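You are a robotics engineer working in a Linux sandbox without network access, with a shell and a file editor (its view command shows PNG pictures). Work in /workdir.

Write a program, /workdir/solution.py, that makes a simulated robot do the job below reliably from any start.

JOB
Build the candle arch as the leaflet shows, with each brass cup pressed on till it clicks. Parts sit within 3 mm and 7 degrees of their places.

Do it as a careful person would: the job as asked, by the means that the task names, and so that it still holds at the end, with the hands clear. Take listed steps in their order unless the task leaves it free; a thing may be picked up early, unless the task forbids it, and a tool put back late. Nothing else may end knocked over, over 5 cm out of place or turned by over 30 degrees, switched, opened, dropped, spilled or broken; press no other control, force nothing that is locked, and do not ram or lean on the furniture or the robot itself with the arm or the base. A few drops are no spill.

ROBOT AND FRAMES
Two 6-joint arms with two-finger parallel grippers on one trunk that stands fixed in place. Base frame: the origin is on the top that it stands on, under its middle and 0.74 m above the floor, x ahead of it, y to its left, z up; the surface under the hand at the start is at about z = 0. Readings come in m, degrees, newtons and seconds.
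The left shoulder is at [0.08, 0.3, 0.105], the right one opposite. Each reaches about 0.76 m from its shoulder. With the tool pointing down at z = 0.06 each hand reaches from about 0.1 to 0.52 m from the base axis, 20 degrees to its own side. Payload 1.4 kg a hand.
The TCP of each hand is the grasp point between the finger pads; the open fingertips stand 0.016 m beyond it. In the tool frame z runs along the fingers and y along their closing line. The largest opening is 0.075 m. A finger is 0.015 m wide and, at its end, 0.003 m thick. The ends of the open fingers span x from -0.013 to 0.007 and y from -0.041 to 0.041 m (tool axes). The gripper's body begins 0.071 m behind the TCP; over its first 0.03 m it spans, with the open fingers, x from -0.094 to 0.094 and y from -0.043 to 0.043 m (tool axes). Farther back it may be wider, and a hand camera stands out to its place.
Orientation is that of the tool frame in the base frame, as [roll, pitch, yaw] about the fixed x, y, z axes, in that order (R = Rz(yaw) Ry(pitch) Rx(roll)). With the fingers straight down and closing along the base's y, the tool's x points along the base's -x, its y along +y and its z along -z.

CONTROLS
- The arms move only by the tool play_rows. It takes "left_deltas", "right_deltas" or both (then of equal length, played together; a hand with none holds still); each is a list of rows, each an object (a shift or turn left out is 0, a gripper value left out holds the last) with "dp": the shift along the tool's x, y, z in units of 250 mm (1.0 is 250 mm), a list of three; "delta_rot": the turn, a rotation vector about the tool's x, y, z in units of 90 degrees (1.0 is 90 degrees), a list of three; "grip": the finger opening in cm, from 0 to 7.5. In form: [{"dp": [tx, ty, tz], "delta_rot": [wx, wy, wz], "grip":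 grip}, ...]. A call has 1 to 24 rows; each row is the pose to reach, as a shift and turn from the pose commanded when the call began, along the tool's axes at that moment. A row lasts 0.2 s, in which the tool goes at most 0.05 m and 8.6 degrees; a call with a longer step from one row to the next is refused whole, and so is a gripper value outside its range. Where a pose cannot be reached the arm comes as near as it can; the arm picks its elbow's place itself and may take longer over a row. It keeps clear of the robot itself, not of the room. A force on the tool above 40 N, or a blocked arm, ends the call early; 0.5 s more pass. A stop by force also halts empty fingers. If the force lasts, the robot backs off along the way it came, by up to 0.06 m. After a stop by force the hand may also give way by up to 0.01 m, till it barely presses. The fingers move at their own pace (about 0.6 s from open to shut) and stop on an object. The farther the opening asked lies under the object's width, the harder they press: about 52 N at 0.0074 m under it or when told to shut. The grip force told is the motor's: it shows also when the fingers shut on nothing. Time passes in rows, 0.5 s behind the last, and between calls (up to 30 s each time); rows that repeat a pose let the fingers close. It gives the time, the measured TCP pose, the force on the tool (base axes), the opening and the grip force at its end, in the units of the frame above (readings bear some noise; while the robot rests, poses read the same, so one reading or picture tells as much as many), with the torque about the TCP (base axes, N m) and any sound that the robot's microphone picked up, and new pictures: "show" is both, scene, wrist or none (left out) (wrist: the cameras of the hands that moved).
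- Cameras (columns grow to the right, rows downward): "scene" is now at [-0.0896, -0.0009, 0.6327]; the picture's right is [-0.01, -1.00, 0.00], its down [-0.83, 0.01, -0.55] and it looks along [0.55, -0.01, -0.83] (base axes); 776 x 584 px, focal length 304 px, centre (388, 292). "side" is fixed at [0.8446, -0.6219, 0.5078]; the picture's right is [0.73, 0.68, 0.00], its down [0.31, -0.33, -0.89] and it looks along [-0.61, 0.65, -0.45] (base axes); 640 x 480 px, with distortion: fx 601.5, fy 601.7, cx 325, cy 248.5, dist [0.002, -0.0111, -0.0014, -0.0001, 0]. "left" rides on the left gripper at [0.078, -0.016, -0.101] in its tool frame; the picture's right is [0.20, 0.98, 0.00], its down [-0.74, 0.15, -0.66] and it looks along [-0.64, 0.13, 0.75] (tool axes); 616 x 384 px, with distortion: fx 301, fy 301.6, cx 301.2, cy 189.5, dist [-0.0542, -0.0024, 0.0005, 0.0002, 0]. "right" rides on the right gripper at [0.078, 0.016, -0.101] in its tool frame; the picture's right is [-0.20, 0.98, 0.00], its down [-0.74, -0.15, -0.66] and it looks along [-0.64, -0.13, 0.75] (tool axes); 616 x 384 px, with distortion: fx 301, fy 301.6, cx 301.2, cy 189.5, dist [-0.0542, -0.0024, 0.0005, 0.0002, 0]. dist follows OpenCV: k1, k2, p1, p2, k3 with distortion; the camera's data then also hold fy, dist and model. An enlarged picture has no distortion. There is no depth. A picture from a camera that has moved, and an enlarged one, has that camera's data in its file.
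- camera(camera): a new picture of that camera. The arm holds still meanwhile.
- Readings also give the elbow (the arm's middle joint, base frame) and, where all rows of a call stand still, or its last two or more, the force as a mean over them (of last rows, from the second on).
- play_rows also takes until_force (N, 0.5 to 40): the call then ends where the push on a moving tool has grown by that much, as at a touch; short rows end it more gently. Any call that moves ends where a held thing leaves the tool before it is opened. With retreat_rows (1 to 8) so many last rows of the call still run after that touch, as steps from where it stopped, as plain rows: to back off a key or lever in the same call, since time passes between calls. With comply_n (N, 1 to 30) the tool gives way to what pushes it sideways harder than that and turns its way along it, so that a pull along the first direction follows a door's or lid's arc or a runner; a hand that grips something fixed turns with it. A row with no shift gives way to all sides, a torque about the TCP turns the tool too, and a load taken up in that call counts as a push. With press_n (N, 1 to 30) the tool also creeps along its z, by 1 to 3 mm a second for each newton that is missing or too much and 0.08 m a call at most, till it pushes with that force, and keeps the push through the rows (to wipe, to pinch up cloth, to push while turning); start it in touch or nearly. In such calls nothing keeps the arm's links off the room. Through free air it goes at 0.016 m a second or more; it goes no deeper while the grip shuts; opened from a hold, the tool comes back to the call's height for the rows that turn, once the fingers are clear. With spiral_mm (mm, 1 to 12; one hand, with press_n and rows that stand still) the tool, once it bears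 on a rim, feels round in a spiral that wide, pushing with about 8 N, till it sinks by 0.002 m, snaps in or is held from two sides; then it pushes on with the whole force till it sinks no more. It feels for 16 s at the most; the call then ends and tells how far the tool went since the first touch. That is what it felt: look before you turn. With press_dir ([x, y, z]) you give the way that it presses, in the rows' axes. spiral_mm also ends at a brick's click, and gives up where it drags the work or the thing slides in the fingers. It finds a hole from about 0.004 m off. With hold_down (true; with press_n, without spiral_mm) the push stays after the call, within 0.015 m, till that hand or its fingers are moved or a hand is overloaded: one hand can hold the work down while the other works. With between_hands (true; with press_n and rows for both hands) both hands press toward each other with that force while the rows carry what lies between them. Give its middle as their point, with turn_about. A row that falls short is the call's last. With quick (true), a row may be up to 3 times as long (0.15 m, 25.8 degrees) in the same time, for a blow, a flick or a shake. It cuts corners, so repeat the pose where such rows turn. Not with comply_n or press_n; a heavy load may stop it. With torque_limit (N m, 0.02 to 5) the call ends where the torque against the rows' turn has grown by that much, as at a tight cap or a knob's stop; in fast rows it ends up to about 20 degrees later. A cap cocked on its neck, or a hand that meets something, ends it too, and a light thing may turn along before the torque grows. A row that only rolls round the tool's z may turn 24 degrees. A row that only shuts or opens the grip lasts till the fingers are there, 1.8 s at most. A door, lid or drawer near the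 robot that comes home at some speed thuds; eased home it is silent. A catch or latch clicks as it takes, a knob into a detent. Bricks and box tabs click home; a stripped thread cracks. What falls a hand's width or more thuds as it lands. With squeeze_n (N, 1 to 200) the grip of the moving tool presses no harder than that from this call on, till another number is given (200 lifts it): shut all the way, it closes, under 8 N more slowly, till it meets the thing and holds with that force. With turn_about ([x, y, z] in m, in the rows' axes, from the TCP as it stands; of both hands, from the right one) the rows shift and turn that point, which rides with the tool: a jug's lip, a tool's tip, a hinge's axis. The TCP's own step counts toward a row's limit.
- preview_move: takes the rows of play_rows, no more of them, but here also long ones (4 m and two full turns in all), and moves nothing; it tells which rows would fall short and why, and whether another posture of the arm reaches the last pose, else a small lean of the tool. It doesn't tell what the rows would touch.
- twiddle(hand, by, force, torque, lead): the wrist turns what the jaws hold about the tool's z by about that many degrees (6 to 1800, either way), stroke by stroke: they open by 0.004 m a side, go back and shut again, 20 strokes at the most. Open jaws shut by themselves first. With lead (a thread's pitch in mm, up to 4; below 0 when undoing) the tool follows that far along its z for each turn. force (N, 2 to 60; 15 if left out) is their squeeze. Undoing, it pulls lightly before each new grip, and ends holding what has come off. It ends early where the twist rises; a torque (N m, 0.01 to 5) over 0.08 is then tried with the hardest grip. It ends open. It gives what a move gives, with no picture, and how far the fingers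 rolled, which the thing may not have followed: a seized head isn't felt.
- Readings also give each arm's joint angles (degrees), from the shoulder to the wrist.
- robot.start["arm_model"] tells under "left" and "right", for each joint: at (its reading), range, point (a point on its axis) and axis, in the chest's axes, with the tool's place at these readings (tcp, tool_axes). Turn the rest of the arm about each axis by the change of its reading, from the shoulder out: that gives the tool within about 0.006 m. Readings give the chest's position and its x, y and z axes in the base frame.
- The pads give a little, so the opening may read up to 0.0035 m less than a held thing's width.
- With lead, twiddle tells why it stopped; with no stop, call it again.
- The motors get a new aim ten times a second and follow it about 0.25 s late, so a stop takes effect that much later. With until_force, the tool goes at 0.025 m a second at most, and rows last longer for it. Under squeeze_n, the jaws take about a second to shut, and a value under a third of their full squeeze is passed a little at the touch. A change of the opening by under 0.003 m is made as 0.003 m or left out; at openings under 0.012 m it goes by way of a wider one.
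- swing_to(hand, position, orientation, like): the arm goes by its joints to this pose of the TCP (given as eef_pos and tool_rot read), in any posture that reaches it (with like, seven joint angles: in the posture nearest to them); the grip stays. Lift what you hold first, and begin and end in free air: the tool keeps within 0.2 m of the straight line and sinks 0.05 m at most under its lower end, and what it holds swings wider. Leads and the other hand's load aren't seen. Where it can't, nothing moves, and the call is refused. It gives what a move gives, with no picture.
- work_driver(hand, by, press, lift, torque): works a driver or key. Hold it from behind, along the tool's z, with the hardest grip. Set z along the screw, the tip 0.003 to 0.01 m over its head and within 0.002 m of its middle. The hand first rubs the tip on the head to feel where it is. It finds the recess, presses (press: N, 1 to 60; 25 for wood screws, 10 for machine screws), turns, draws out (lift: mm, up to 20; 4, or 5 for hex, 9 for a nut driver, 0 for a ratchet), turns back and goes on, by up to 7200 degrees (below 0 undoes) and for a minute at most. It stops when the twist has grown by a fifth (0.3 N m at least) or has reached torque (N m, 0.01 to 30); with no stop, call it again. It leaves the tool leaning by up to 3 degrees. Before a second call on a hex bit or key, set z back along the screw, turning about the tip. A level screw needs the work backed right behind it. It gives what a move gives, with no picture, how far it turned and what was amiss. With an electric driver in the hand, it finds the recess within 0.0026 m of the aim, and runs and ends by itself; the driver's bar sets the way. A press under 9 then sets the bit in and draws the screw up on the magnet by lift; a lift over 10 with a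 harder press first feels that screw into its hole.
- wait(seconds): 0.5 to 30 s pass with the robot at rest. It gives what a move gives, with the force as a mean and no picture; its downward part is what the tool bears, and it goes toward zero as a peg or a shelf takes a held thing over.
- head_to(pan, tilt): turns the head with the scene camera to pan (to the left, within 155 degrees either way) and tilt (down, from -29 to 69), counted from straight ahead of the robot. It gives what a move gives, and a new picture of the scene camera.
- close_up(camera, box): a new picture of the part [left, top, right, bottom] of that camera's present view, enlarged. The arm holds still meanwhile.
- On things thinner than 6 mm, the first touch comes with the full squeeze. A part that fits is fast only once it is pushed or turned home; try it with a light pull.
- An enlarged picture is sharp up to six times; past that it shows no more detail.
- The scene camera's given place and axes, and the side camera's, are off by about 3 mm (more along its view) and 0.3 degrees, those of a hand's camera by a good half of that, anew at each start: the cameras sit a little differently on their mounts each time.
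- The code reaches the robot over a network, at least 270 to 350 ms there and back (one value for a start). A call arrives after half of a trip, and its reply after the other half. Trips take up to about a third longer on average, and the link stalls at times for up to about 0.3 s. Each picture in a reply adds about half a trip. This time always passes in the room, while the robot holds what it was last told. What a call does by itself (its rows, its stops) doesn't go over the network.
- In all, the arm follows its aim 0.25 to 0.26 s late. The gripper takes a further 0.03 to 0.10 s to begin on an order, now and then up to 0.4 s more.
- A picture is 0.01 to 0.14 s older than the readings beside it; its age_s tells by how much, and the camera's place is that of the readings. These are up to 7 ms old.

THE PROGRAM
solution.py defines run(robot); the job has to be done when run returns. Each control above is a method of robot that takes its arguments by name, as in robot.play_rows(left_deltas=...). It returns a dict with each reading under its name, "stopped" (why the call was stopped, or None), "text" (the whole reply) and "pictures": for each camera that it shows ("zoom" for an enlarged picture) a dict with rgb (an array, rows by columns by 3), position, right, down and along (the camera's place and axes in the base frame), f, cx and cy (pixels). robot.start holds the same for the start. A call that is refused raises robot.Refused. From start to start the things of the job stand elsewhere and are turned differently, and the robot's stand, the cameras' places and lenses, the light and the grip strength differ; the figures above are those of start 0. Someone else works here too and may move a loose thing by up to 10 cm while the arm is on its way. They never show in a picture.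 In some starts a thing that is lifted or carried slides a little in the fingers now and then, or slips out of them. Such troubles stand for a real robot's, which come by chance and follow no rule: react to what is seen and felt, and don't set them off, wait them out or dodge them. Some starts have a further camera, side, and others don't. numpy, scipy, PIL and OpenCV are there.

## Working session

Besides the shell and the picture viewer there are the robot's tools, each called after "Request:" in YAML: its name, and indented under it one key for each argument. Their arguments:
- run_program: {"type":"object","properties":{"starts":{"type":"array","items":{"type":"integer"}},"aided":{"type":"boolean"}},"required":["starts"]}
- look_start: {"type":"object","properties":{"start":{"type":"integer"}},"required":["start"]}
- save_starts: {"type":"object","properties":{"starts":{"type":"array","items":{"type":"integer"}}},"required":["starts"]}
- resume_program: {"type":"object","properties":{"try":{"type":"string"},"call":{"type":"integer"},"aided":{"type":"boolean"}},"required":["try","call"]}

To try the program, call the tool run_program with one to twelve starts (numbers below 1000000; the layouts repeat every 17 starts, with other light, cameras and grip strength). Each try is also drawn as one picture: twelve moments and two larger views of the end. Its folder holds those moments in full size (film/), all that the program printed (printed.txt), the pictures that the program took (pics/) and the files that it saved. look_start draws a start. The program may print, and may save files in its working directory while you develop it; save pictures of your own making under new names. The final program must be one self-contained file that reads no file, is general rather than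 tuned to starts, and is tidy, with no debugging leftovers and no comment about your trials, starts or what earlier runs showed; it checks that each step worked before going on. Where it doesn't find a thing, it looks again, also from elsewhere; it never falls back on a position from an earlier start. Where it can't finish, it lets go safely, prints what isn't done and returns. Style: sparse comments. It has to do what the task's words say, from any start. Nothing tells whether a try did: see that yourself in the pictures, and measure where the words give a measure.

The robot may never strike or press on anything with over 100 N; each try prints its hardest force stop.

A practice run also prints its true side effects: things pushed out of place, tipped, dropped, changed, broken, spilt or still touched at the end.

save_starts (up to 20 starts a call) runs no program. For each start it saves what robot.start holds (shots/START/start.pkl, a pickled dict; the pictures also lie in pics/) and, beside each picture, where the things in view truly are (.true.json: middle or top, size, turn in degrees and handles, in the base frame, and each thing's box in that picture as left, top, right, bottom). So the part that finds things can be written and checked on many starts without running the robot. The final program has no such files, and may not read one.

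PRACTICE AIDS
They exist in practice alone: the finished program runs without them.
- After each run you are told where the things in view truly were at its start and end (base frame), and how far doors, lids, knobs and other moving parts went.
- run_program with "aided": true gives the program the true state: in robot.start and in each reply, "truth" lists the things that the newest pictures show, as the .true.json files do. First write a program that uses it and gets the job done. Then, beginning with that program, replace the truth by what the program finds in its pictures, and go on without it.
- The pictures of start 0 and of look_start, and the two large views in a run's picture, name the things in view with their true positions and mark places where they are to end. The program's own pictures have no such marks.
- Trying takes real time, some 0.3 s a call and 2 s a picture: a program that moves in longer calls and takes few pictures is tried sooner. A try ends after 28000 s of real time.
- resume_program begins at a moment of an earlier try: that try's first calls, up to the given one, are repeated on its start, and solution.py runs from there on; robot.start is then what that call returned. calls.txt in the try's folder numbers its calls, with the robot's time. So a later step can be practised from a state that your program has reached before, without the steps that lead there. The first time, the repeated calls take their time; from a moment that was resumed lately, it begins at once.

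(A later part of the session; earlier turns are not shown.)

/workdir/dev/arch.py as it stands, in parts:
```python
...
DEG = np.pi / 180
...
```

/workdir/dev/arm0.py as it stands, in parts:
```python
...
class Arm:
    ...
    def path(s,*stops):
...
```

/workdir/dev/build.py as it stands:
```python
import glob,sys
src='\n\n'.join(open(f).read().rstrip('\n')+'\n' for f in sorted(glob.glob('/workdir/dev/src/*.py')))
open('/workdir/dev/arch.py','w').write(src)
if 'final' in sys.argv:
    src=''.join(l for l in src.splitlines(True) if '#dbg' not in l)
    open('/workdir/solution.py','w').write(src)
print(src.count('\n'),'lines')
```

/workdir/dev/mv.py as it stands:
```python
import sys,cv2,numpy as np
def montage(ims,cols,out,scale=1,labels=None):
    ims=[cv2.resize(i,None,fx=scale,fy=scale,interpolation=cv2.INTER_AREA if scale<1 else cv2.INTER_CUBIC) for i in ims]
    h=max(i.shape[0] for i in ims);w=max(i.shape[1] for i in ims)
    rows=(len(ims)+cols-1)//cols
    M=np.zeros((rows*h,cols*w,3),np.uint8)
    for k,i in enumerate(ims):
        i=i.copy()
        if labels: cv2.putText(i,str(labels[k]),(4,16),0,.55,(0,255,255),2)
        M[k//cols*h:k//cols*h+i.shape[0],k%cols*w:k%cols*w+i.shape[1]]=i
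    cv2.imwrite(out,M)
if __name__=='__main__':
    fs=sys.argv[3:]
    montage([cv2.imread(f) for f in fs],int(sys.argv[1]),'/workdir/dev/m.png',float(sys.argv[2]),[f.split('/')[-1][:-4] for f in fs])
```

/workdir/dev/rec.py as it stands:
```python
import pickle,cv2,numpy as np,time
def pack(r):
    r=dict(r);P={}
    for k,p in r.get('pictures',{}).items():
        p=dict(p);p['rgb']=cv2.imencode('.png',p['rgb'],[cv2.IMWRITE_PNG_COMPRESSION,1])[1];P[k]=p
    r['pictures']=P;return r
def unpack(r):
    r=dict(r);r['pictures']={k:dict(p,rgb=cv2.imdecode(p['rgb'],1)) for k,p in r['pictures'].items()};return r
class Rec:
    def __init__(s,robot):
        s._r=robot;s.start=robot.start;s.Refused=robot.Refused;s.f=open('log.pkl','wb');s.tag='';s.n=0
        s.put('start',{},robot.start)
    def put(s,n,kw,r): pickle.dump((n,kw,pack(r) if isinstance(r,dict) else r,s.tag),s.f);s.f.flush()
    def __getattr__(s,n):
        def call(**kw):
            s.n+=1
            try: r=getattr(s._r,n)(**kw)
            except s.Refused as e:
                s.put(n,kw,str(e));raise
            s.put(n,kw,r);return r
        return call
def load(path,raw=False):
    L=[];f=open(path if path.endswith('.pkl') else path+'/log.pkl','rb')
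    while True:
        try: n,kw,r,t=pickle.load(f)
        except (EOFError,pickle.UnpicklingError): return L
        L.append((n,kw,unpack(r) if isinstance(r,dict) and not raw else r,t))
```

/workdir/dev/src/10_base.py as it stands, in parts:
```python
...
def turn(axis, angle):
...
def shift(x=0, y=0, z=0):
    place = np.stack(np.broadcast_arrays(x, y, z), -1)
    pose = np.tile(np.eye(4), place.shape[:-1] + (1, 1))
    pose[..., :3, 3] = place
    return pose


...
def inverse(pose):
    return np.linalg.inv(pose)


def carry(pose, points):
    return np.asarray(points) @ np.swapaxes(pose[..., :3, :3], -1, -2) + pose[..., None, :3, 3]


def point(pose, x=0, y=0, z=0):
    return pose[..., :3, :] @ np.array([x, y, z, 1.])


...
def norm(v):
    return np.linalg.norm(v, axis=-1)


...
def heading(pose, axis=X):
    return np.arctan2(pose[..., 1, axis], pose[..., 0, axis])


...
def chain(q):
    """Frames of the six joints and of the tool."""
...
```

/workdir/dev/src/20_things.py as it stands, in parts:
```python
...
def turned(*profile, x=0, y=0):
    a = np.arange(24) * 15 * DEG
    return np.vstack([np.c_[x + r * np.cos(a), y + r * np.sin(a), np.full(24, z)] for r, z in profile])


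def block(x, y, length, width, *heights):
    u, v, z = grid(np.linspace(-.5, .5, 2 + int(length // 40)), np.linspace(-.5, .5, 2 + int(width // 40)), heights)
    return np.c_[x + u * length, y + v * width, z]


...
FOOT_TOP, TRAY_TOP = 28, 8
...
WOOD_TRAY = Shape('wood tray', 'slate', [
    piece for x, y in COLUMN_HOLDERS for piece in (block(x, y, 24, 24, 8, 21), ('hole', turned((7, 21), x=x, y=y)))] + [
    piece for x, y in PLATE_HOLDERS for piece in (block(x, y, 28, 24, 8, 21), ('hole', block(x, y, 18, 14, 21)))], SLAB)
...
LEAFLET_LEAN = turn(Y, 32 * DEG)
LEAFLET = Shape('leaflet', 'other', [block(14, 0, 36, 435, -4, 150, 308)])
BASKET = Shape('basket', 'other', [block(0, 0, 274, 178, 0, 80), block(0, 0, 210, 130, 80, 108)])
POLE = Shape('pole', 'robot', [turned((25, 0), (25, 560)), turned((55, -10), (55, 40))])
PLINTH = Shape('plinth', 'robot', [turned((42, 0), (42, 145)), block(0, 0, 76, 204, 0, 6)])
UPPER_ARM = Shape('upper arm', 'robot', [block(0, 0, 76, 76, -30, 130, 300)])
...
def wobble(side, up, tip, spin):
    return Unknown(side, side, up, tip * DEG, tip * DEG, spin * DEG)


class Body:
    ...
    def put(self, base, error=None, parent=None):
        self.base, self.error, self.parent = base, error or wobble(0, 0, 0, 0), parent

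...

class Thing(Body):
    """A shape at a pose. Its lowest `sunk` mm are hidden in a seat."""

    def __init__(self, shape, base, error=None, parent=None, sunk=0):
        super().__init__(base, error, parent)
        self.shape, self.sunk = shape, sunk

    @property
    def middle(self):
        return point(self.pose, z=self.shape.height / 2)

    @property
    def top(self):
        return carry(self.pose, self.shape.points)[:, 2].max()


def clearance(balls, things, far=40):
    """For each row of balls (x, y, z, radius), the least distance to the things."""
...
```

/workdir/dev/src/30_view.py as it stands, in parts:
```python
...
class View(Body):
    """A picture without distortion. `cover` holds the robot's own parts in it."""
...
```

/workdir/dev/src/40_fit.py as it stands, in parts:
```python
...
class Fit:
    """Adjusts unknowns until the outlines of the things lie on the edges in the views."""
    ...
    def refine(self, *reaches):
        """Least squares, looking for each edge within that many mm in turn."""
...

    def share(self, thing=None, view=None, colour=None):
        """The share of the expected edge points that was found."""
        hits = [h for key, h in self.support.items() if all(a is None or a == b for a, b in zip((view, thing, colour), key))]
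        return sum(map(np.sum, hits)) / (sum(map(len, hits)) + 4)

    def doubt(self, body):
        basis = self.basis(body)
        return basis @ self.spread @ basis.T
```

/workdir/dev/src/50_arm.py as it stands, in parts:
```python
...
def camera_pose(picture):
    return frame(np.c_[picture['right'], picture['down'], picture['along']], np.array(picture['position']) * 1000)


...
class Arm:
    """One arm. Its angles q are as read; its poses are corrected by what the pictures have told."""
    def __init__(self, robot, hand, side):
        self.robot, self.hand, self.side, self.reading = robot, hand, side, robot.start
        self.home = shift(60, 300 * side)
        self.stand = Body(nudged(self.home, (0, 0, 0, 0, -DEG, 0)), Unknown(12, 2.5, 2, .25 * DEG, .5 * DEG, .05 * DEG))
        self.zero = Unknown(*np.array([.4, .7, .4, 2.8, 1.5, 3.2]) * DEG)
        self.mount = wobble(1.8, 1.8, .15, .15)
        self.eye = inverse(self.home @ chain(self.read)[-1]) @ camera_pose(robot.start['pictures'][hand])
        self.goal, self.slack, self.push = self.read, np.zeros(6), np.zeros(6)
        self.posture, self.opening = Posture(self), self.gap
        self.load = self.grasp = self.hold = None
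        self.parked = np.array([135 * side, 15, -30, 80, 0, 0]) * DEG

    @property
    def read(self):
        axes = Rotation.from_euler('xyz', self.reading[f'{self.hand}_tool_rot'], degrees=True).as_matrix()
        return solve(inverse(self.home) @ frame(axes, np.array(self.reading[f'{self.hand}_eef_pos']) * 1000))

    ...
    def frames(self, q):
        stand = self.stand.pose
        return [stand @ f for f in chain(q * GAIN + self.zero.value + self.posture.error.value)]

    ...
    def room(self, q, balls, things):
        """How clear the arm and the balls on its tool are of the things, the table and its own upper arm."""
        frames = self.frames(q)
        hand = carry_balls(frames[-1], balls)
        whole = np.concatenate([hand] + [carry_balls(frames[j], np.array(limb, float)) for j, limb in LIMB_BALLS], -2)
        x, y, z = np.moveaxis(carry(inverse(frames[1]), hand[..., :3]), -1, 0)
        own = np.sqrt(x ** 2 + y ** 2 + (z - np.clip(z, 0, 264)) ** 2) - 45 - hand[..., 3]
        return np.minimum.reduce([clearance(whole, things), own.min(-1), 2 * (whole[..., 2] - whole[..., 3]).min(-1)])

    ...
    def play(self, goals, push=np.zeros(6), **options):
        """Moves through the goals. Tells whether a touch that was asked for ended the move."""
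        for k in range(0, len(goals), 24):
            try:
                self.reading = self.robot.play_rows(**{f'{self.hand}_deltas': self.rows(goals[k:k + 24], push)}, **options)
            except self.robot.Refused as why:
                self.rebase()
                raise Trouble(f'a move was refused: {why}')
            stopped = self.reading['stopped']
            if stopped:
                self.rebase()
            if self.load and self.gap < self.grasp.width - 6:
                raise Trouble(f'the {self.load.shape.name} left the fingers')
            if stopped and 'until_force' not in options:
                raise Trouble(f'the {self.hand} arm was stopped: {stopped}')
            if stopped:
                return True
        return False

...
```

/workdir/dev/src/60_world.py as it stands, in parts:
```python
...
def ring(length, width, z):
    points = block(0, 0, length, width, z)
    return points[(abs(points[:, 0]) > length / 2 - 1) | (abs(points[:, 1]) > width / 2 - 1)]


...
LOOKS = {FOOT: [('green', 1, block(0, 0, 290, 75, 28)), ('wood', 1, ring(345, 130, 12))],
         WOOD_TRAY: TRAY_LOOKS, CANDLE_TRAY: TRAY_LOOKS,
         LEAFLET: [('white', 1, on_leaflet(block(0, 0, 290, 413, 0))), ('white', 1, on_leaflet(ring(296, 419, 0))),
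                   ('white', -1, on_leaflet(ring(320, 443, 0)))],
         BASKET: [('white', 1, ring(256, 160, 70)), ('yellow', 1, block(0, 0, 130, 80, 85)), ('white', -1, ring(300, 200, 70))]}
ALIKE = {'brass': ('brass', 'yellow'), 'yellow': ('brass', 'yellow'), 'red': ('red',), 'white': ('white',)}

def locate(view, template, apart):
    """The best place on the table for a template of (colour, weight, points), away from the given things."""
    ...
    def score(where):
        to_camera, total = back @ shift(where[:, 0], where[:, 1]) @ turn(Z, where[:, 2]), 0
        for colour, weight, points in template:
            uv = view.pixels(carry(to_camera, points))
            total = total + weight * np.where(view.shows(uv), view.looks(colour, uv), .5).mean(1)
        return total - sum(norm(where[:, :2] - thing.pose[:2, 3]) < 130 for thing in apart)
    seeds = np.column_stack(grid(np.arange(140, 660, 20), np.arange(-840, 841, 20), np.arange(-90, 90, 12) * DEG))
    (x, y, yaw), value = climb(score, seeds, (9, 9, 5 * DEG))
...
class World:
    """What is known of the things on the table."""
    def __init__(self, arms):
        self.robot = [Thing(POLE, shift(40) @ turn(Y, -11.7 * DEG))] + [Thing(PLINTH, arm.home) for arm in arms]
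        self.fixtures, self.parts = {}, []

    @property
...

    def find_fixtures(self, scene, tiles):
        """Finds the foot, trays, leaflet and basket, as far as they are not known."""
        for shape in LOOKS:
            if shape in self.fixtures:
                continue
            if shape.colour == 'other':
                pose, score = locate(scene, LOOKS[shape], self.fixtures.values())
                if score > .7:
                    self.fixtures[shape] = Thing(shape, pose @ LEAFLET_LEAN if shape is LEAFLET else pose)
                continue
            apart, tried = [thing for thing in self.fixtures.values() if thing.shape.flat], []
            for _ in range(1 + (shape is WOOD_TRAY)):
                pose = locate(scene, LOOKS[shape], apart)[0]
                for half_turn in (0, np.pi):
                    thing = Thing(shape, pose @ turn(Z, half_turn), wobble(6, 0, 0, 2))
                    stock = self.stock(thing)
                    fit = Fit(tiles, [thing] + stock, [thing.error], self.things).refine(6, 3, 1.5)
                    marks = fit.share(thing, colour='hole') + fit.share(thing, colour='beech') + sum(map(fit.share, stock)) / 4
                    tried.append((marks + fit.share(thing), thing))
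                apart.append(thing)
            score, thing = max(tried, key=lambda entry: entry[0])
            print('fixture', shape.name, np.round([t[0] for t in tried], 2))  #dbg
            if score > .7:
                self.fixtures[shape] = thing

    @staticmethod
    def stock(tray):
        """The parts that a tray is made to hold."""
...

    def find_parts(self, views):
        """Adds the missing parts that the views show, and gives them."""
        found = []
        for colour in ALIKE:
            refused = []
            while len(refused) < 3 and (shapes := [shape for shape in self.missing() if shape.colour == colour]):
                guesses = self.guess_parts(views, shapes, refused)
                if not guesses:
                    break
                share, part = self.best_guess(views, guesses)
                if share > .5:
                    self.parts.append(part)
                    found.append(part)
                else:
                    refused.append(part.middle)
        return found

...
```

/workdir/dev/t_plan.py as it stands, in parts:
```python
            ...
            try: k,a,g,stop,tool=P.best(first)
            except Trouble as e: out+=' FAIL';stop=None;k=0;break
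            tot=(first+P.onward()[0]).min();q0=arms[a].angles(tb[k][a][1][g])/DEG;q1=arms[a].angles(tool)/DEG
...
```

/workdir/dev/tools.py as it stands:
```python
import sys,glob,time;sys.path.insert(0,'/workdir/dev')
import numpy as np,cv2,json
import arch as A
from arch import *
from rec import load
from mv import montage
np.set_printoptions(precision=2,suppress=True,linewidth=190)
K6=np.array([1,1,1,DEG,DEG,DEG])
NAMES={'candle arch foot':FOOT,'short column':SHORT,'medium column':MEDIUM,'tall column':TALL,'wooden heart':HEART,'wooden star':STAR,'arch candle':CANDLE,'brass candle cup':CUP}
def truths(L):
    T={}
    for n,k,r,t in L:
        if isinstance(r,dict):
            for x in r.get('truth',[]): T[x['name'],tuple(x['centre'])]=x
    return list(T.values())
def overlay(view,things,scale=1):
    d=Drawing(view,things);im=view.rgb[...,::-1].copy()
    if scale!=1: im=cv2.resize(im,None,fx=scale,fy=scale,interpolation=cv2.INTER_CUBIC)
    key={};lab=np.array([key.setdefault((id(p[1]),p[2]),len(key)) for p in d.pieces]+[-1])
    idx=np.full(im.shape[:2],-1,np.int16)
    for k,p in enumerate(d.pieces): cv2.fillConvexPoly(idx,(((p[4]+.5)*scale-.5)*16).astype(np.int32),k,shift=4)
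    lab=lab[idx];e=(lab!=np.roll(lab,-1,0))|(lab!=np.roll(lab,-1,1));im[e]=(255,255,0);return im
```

```bash
cd /workdir && sed -i "s/except Trouble as e: out+=' FAIL';/except Trouble as e: out+=f' FAIL seat {point(goal).round()} {[c.min() for c,_ in P.seat]} pick {first.min((1,2))}';/" dev/t_plan.py && (timeout 560 python3 dev/t_plan.py 2 6 7 9 10 > /tmp/a.txt & timeout 560 python3 dev/t_plan.py 11 13 14 16 > /tmp/b.txt; wait; cat /tmp/a.txt /tmp/b.txt)
```

```text
START 2
   short : [l c17 h33 phi52 j56 5,-6>52,91 via [150.  80.] 0 7.2s] [r c1 h33 phi15 j56 -1,-3>-2,0 1.7s]
   candle: FAIL seat [ 296. -145.  120.] [np.float64(0.7802673294949032), np.float64(0.7268234204411153)] pick [inf]
   total 117
START 6
   heart: [r c10 h33 phi53 j56 21,-18>53,-100 0.1s]
   total 25
START 7
   total 32
START 9
   cup: [r c20 h2 phi165 j56 -5,-21>18,-10 via [150.  68.] 113 81.2s] [l c5 h20 phi68 j56 -27,29>66,80 0.6s]
   total 113
START 10
   medium: [l c22 h57 phi105 j56 -11,2>9,-33 via [131. 220.] 90 54.7s] [l c4 h45 phi60 j56 -10,-15>-29,19 1.5s]
   total 74
START 11
   total 26
START 13
   medium: [l c20 h45 phi120 j56 30,-63>15,-26 via [122. 108.] 90 85.2s] [r c4 h45 phi53 j56 40,101>-19,18 1.7s]
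   total 117
START 14
   medium: [l c18 h45 phi120 j56 -13,20>11,-25 via [142.  28.] 90 89.8s] [r c3 h45 phi45 j56 47,83>-2,6 2.1s]
   total 123
START 16
   total 24
```

View /workdir/dev/find2.png

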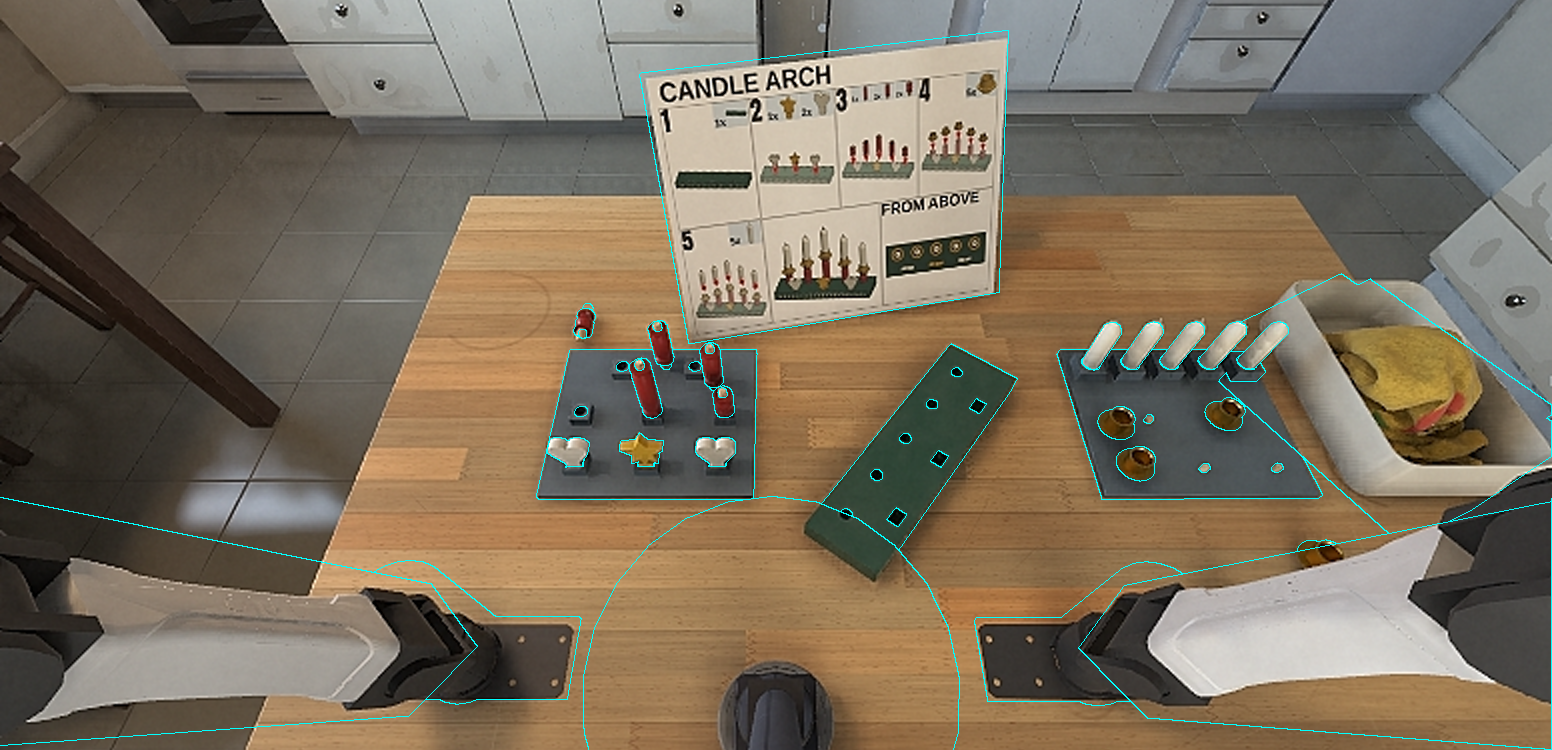

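```bash
cd /workdir && cat > /tmp/b.py <<'EOF'
import sys;sys.path.insert(0,'/workdir/dev')
from tools import *
import pickle
for s in (0,1,2,3,6,7,9,10,11,13,14,16):
    T,C=pickle.load(open(f'dev/world{s}.pkl','rb'))
    print(s,[(n[:6],point(p).round()[:2].tolist(),round(heading(p)/DEG)) for n,p,k in T if n in('basket','leaflet','candle tray','wood tray')])
ims=[cv2.imread(f'dev/find{s}.png') for s in (0,1,3,6,7,9,10,11,14,16)]
montage(ims,2,'dev/m.png',.5,(0,1,3,6,7,9,10,11,14,16))
EOF
python3 /tmp/b.py
```

```text
0 [('wood t', [337.0, 349.0], -90), ('candle', [345.0, -276.0], -93), ('leafle', [532.0, 116.0], -6), ('basket', [327.0, -496.0], -12)]
1 [('wood t', [334.0, 286.0], -90), ('candle', [338.0, -382.0], -90), ('leafle', [538.0, -103.0], -7), ('basket', [341.0, -601.0], -20)]
2 [('wood t', [338.0, 148.0], -90), ('candle', [339.0, -483.0], -90), ('leafle', [515.0, -94.0], 13), ('basket', [344.0, -684.0], 27)]
3 [('wood t', [343.0, 345.0], -90), ('candle', [342.0, -285.0], -90), ('leafle', [524.0, 109.0], -13), ('basket', [347.0, -508.0], 1)]
6 [('wood t', [347.0, 149.0], -93), ('candle', [346.0, -482.0], -90), ('leafle', [539.0, -208.0], 1), ('basket', [299.0, -711.0], -94)]
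7 [('wood t', [337.0, 444.0], -90), ('candle', [339.0, -186.0], -90), ('leafle', [527.0, 86.0], -3), ('basket', [328.0, -404.0], -6)]
9 [('wood t', [288.0, 394.0], -90), ('candle', [287.0, -236.0], -90), ('leafle', [461.0, 83.0], 7), ('basket', [299.0, -441.0], 5)]
10 [('wood t', [339.0, 296.0], -90), ('candle', [339.0, -335.0], -90), ('leafle', [526.0, 59.0], 11), ('basket', [358.0, -560.0], 0)]
11 [('wood t', [341.0, 543.0], -96), ('candle', [336.0, -69.0], -86), ('leafle', [535.0, 239.0], 8), ('basket', [332.0, -313.0], -1)]
13 [('wood t', [333.0, 297.0], -93), ('candle', [338.0, -333.0], -87), ('leafle', [537.0, 89.0], -6), ('basket', [347.0, -530.0], -1)]
14 [('wood t', [339.0, 345.0], -90), ('candle', [339.0, -285.0], -90), ('leafle', [507.0, 52.0], -3), ('basket', [332.0, -525.0], 1)]
16 [('wood t', [338.0, 446.0], -90), ('candle', [339.0, -185.0], -90), ('leafle', [507.0, 215.0], 4), ('basket', [326.0, -408.0], -9)]
```

View /workdir/dev/m.png

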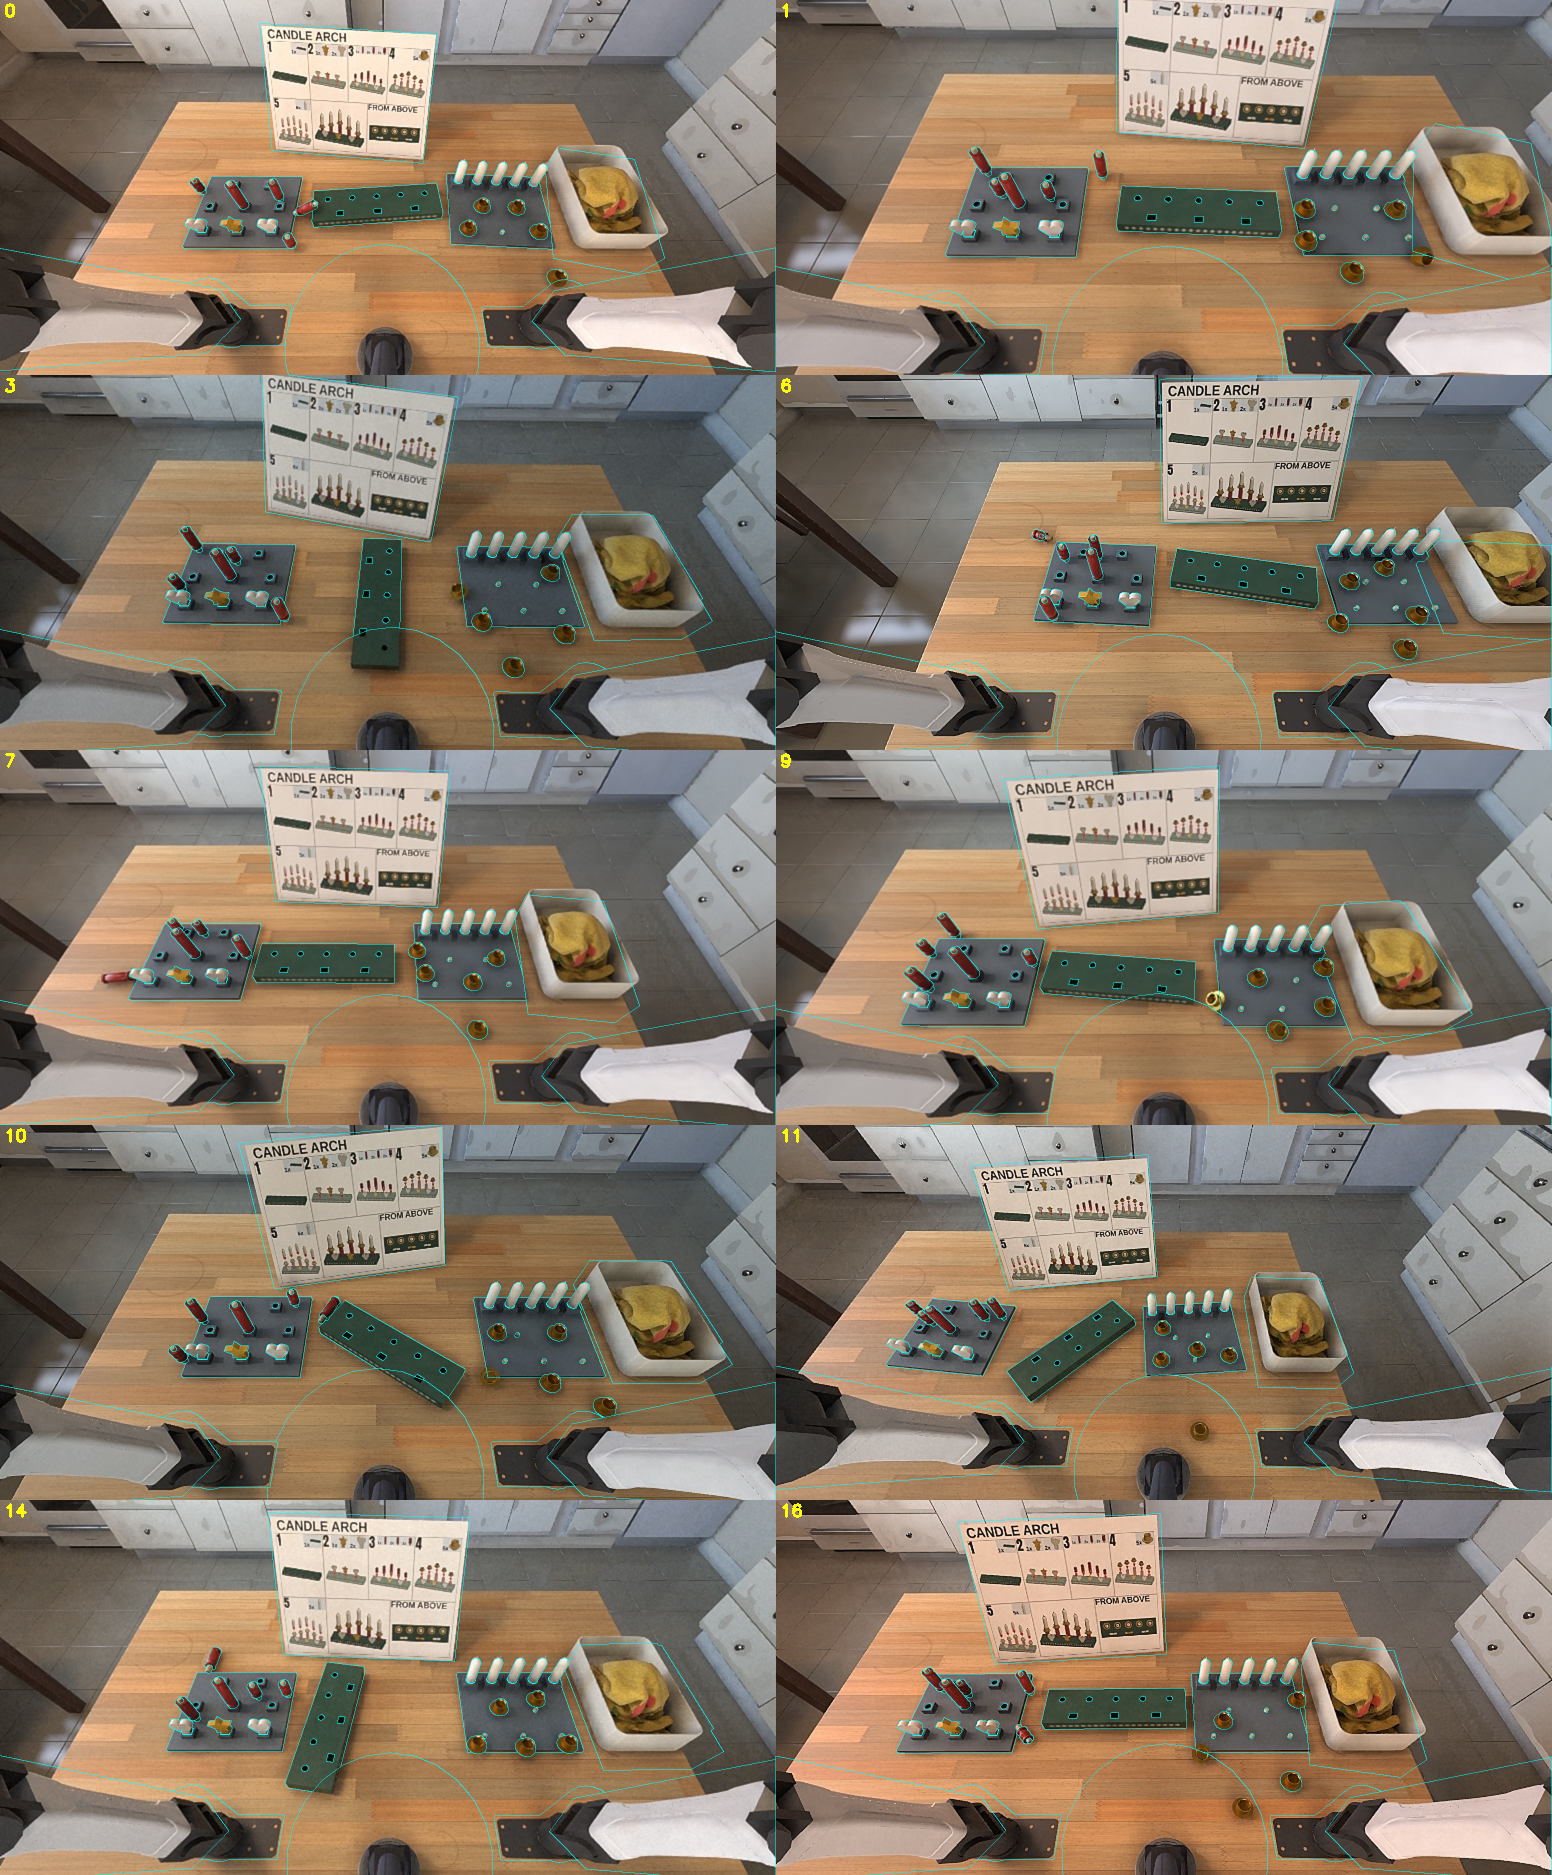

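```bash
cd /workdir && python3 - <<'EOF'
p='/workdir/dev/src/20_things.py';s=open(p).read()
s=s.replace("turned((25, 0), (25, 560))","turned((25, 0), (25, 320))")
s=s.replace("""class Thing(Body):""","""class Thing(Body):""")
open(p,'w').write(s)

p='/workdir/dev/src/50_arm.py';s=open(p).read()
s=s.replace("""        self.parked = np.array([135 * side, 15, -30, 80, 0, 0]) * DEG
""","""        self.parked = np.array([135 * side, 15, -30, 80, 0, 0]) * DEG
        self.neighbour = Thing(UPPER_ARM, shift(60, -300 * side) @ chain(self.parked * (-1, 1, 1, 1, 1, 1))[1])
""")
s=s.replace("np.minimum.reduce([clearance(whole, things), own.min(-1), 2 * (whole[..., 2] - whole[..., 3]).min(-1)])",
 "np.minimum.reduce([clearance(whole, things + [self.neighbour]), own.min(-1), 2 * (whole[..., 2] - whole[..., 3]).min(-1)])")
s=s.replace("""            if self.load and self.gap < self.grasp.width - 6:""","""            if self.load and self.gap < self.width - 6:""")
s=s.replace("""        self.load = self.grasp = self.hold = None
""","""        self.load = self.grasp = self.width = self.hold = None
""")
open(p,'w').write(s)

p='/workdir/dev/src/40_fit.py';s=open(p).read()
a=s.index("    def share(self");b=s.index("    def doubt(")
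s=s[:a]+'''    def hits(self, thing=None, view=None, colour=None):
        return np.hstack([[]] + [hits for key, hits in self.support.items()
                                 if all(a is None or a == b for a, b in zip((view, thing, colour), key))])

    def share(self, *which, **named):
        """The share of the expected edge points that was found."""
        hits = self.hits(*which, **named)
        return hits.sum() / (len(hits) + 4)

    def denies(self, thing):
        return len(self.hits(thing)) > 15 and self.share(thing) < .33

'''+s[b:]
open(p,'w').write(s)

p='/workdir/dev/src/60_world.py';s=open(p).read()
s=s.replace("""        self.fixtures, self.parts = {}, []
""","""        self.fixtures = {shape: Thing(shape, NOWHERE) for shape in LOOKS}
        self.parts = [Thing(shape, shift(x, y, TRAY_TOP), parent=self.fixtures[tray], sunk=tray.height - TRAY_TOP)
                      for tray in STOCK for shape, (x, y) in STOCK[tray]]
""")
s=s.replace("ALIKE = {","NOWHERE = shift(-5000)\nALIKE = {")
a=s.index("    def find_fixtures(");b=s.index("    def find_parts(")
s=s[:a]+'''    def find_fixtures(self, scene, tiles):
        """Finds the foot, trays, leaflet and basket. What stands in them goes with them."""
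        found = []
        for shape, thing in self.fixtures.items():
            if shape.flat:
                places = [locate(scene, LOOKS[shape], found)[0]]
                if shape is WOOD_TRAY:
                    places.append(locate(scene, LOOKS[shape], found + [Thing(shape, places[0])])[0])
                poses = [thing.pose] + [place @ turn(Z, angle) for place in places for angle in (0, np.pi)]
                tried = [self.try_fixture(thing, pose, tiles) for pose in poses]
                print('fixture', shape.name, np.round([t[1] for t in tried], 2))  #dbg
                pose, score = max(tried, key=lambda entry: entry[1])
            else:
                pose, score = locate(scene, LOOKS[shape], found)
                print('fixture', shape.name, round(score, 2))  #dbg
                pose = pose @ LEAFLET_LEAN if shape is LEAFLET else pose
            thing.put(pose if score > .7 else NOWHERE, wobble(4, 0, 0, 1))
            found.append(thing)

    def try_fixture(self, thing, pose, views):
        thing.put(pose, wobble(6, 0, 0, 2))
        stock = [part for part in self.parts if part.parent is thing]
        fit = Fit(views, [thing] + stock, [thing.error], self.things).refine(6, 3, 1.5)
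        marks = fit.share(thing, colour='hole') + fit.share(thing, colour='beech') + sum(map(fit.share, stock)) / 4
        return thing.pose, marks + fit.share(thing)

'''+s[b:]
s=s.replace("""        to_camera, total = back @ shift(where[:, 0], where[:, 1]) @ turn(Z, where[:, 2]), 0
""","""        pose = shift(where[:, 0], where[:, 1]) @ turn(Z, where[:, 2])
        to_camera, total = back @ pose, 0
""")
s=s.replace("""        return total - sum(norm(where[:, :2] - thing.pose[:2, 3]) < 130 for thing in apart)
""","""        for thing in apart:
            inside = abs(carry(inverse(thing.pose) @ pose, template[0][2])[..., :2]) < thing.shape.solids[0][1][:2]
            total = total - 3 * inside.all(-1).mean(1)
        return total
""")
s=s.replace("""         BASKET: [('white', 1, ring(256, 160, 70)), ('yellow', 1, block(0, 0, 130, 80, 85)), ('white', -1, ring(300, 200, 70))]}""",
"""         BASKET: [('white', 1, ring(258, 160, 72)), ('yellow', 1, block(0, 0, 130, 70, 75)), ('white', -.5, ring(290, 192, 72)),
                  ('wood', -1, ring(258, 160, 72)), ('wood', .5, ring(290, 192, 72)), ('wood', -.5, ring(240, 145, 8))]}""")
open(p,'w').write(s)
EOF
cat > /tmp/b.py <<'EOF'
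import sys;sys.path.insert(0,'/workdir/dev')
from tools import *
class Fake: pass
ims=[];SS=(0,1,2,3,6,7,9,10,11,13,14,16)
for s in SS:
    L=load(f'runs/010_start{s}');R=Fake();R.start=L[0][2];arms=[Arm(R,h,k) for h,k in(('left',1),('right',-1))];W=World(arms);S=[];err=wobble(3.5,5,.35,.35)
    for n,k,r,t in L[1:]:
        if 'left_eef_pos' in r:
            for a in arms: a.reading=r
        for c,p in r['pictures'].items():
            if t in('scene','tile') and (c=='scene' or k.get('camera')=='scene'):
                S.append(View(p,camera_pose(p),err,cover=W.robot+[Thing(UPPER_ARM,a.frames(a.read)[1]) for a in arms]))
    W.find_fixtures(S[0],S[1:]);print(s,point(W.fixtures[BASKET].pose).round(),round(heading(W.fixtures[BASKET].pose)/DEG))
    ims.append(overlay(S[0],W.things)[120:470,330:])
montage(ims,4,'dev/m.png',1,SS)
EOF
python3 dev/build.py; python3 /tmp/b.py | grep -v "foot\|tray"
```

```text
1114 lines
fixture leaflet 1.58
fixture basket 1.3
0 [ 330. -507.    0.] -1
fixture leaflet 1.51
fixture basket 1.15
1 [ 332. -609.    0.] -2
fixture leaflet 1.58
fixture basket 1.17
2 [ 363. -717.    0.] 0
fixture leaflet 1.6
fixture basket 1.3
3 [ 329. -509.    0.] -1
fixture leaflet 1.64
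fixture basket 0.99
6 [ 372. -720.    0.] 0
fixture leaflet 1.55
fixture basket 1.31
7 [ 330. -417.    0.] 0
fixture leaflet 1.58
fixture basket 1.27
9 [ 311. -472.    0.] -1
fixture leaflet 1.56
fixture basket 1.31
10 [ 333. -556.    0.] 0
fixture leaflet 1.54
fixture basket 1.37
11 [ 339. -309.    0.] -4
fixture leaflet 1.57
fixture basket 1.2
13 [ 333. -570.    0.] -2
fixture leaflet 1.57
fixture basket 1.27
14 [ 333. -519.    0.] -1
fixture leaflet 1.48
fixture basket 1.24
16 [ 356. -422.    0.] -2
```

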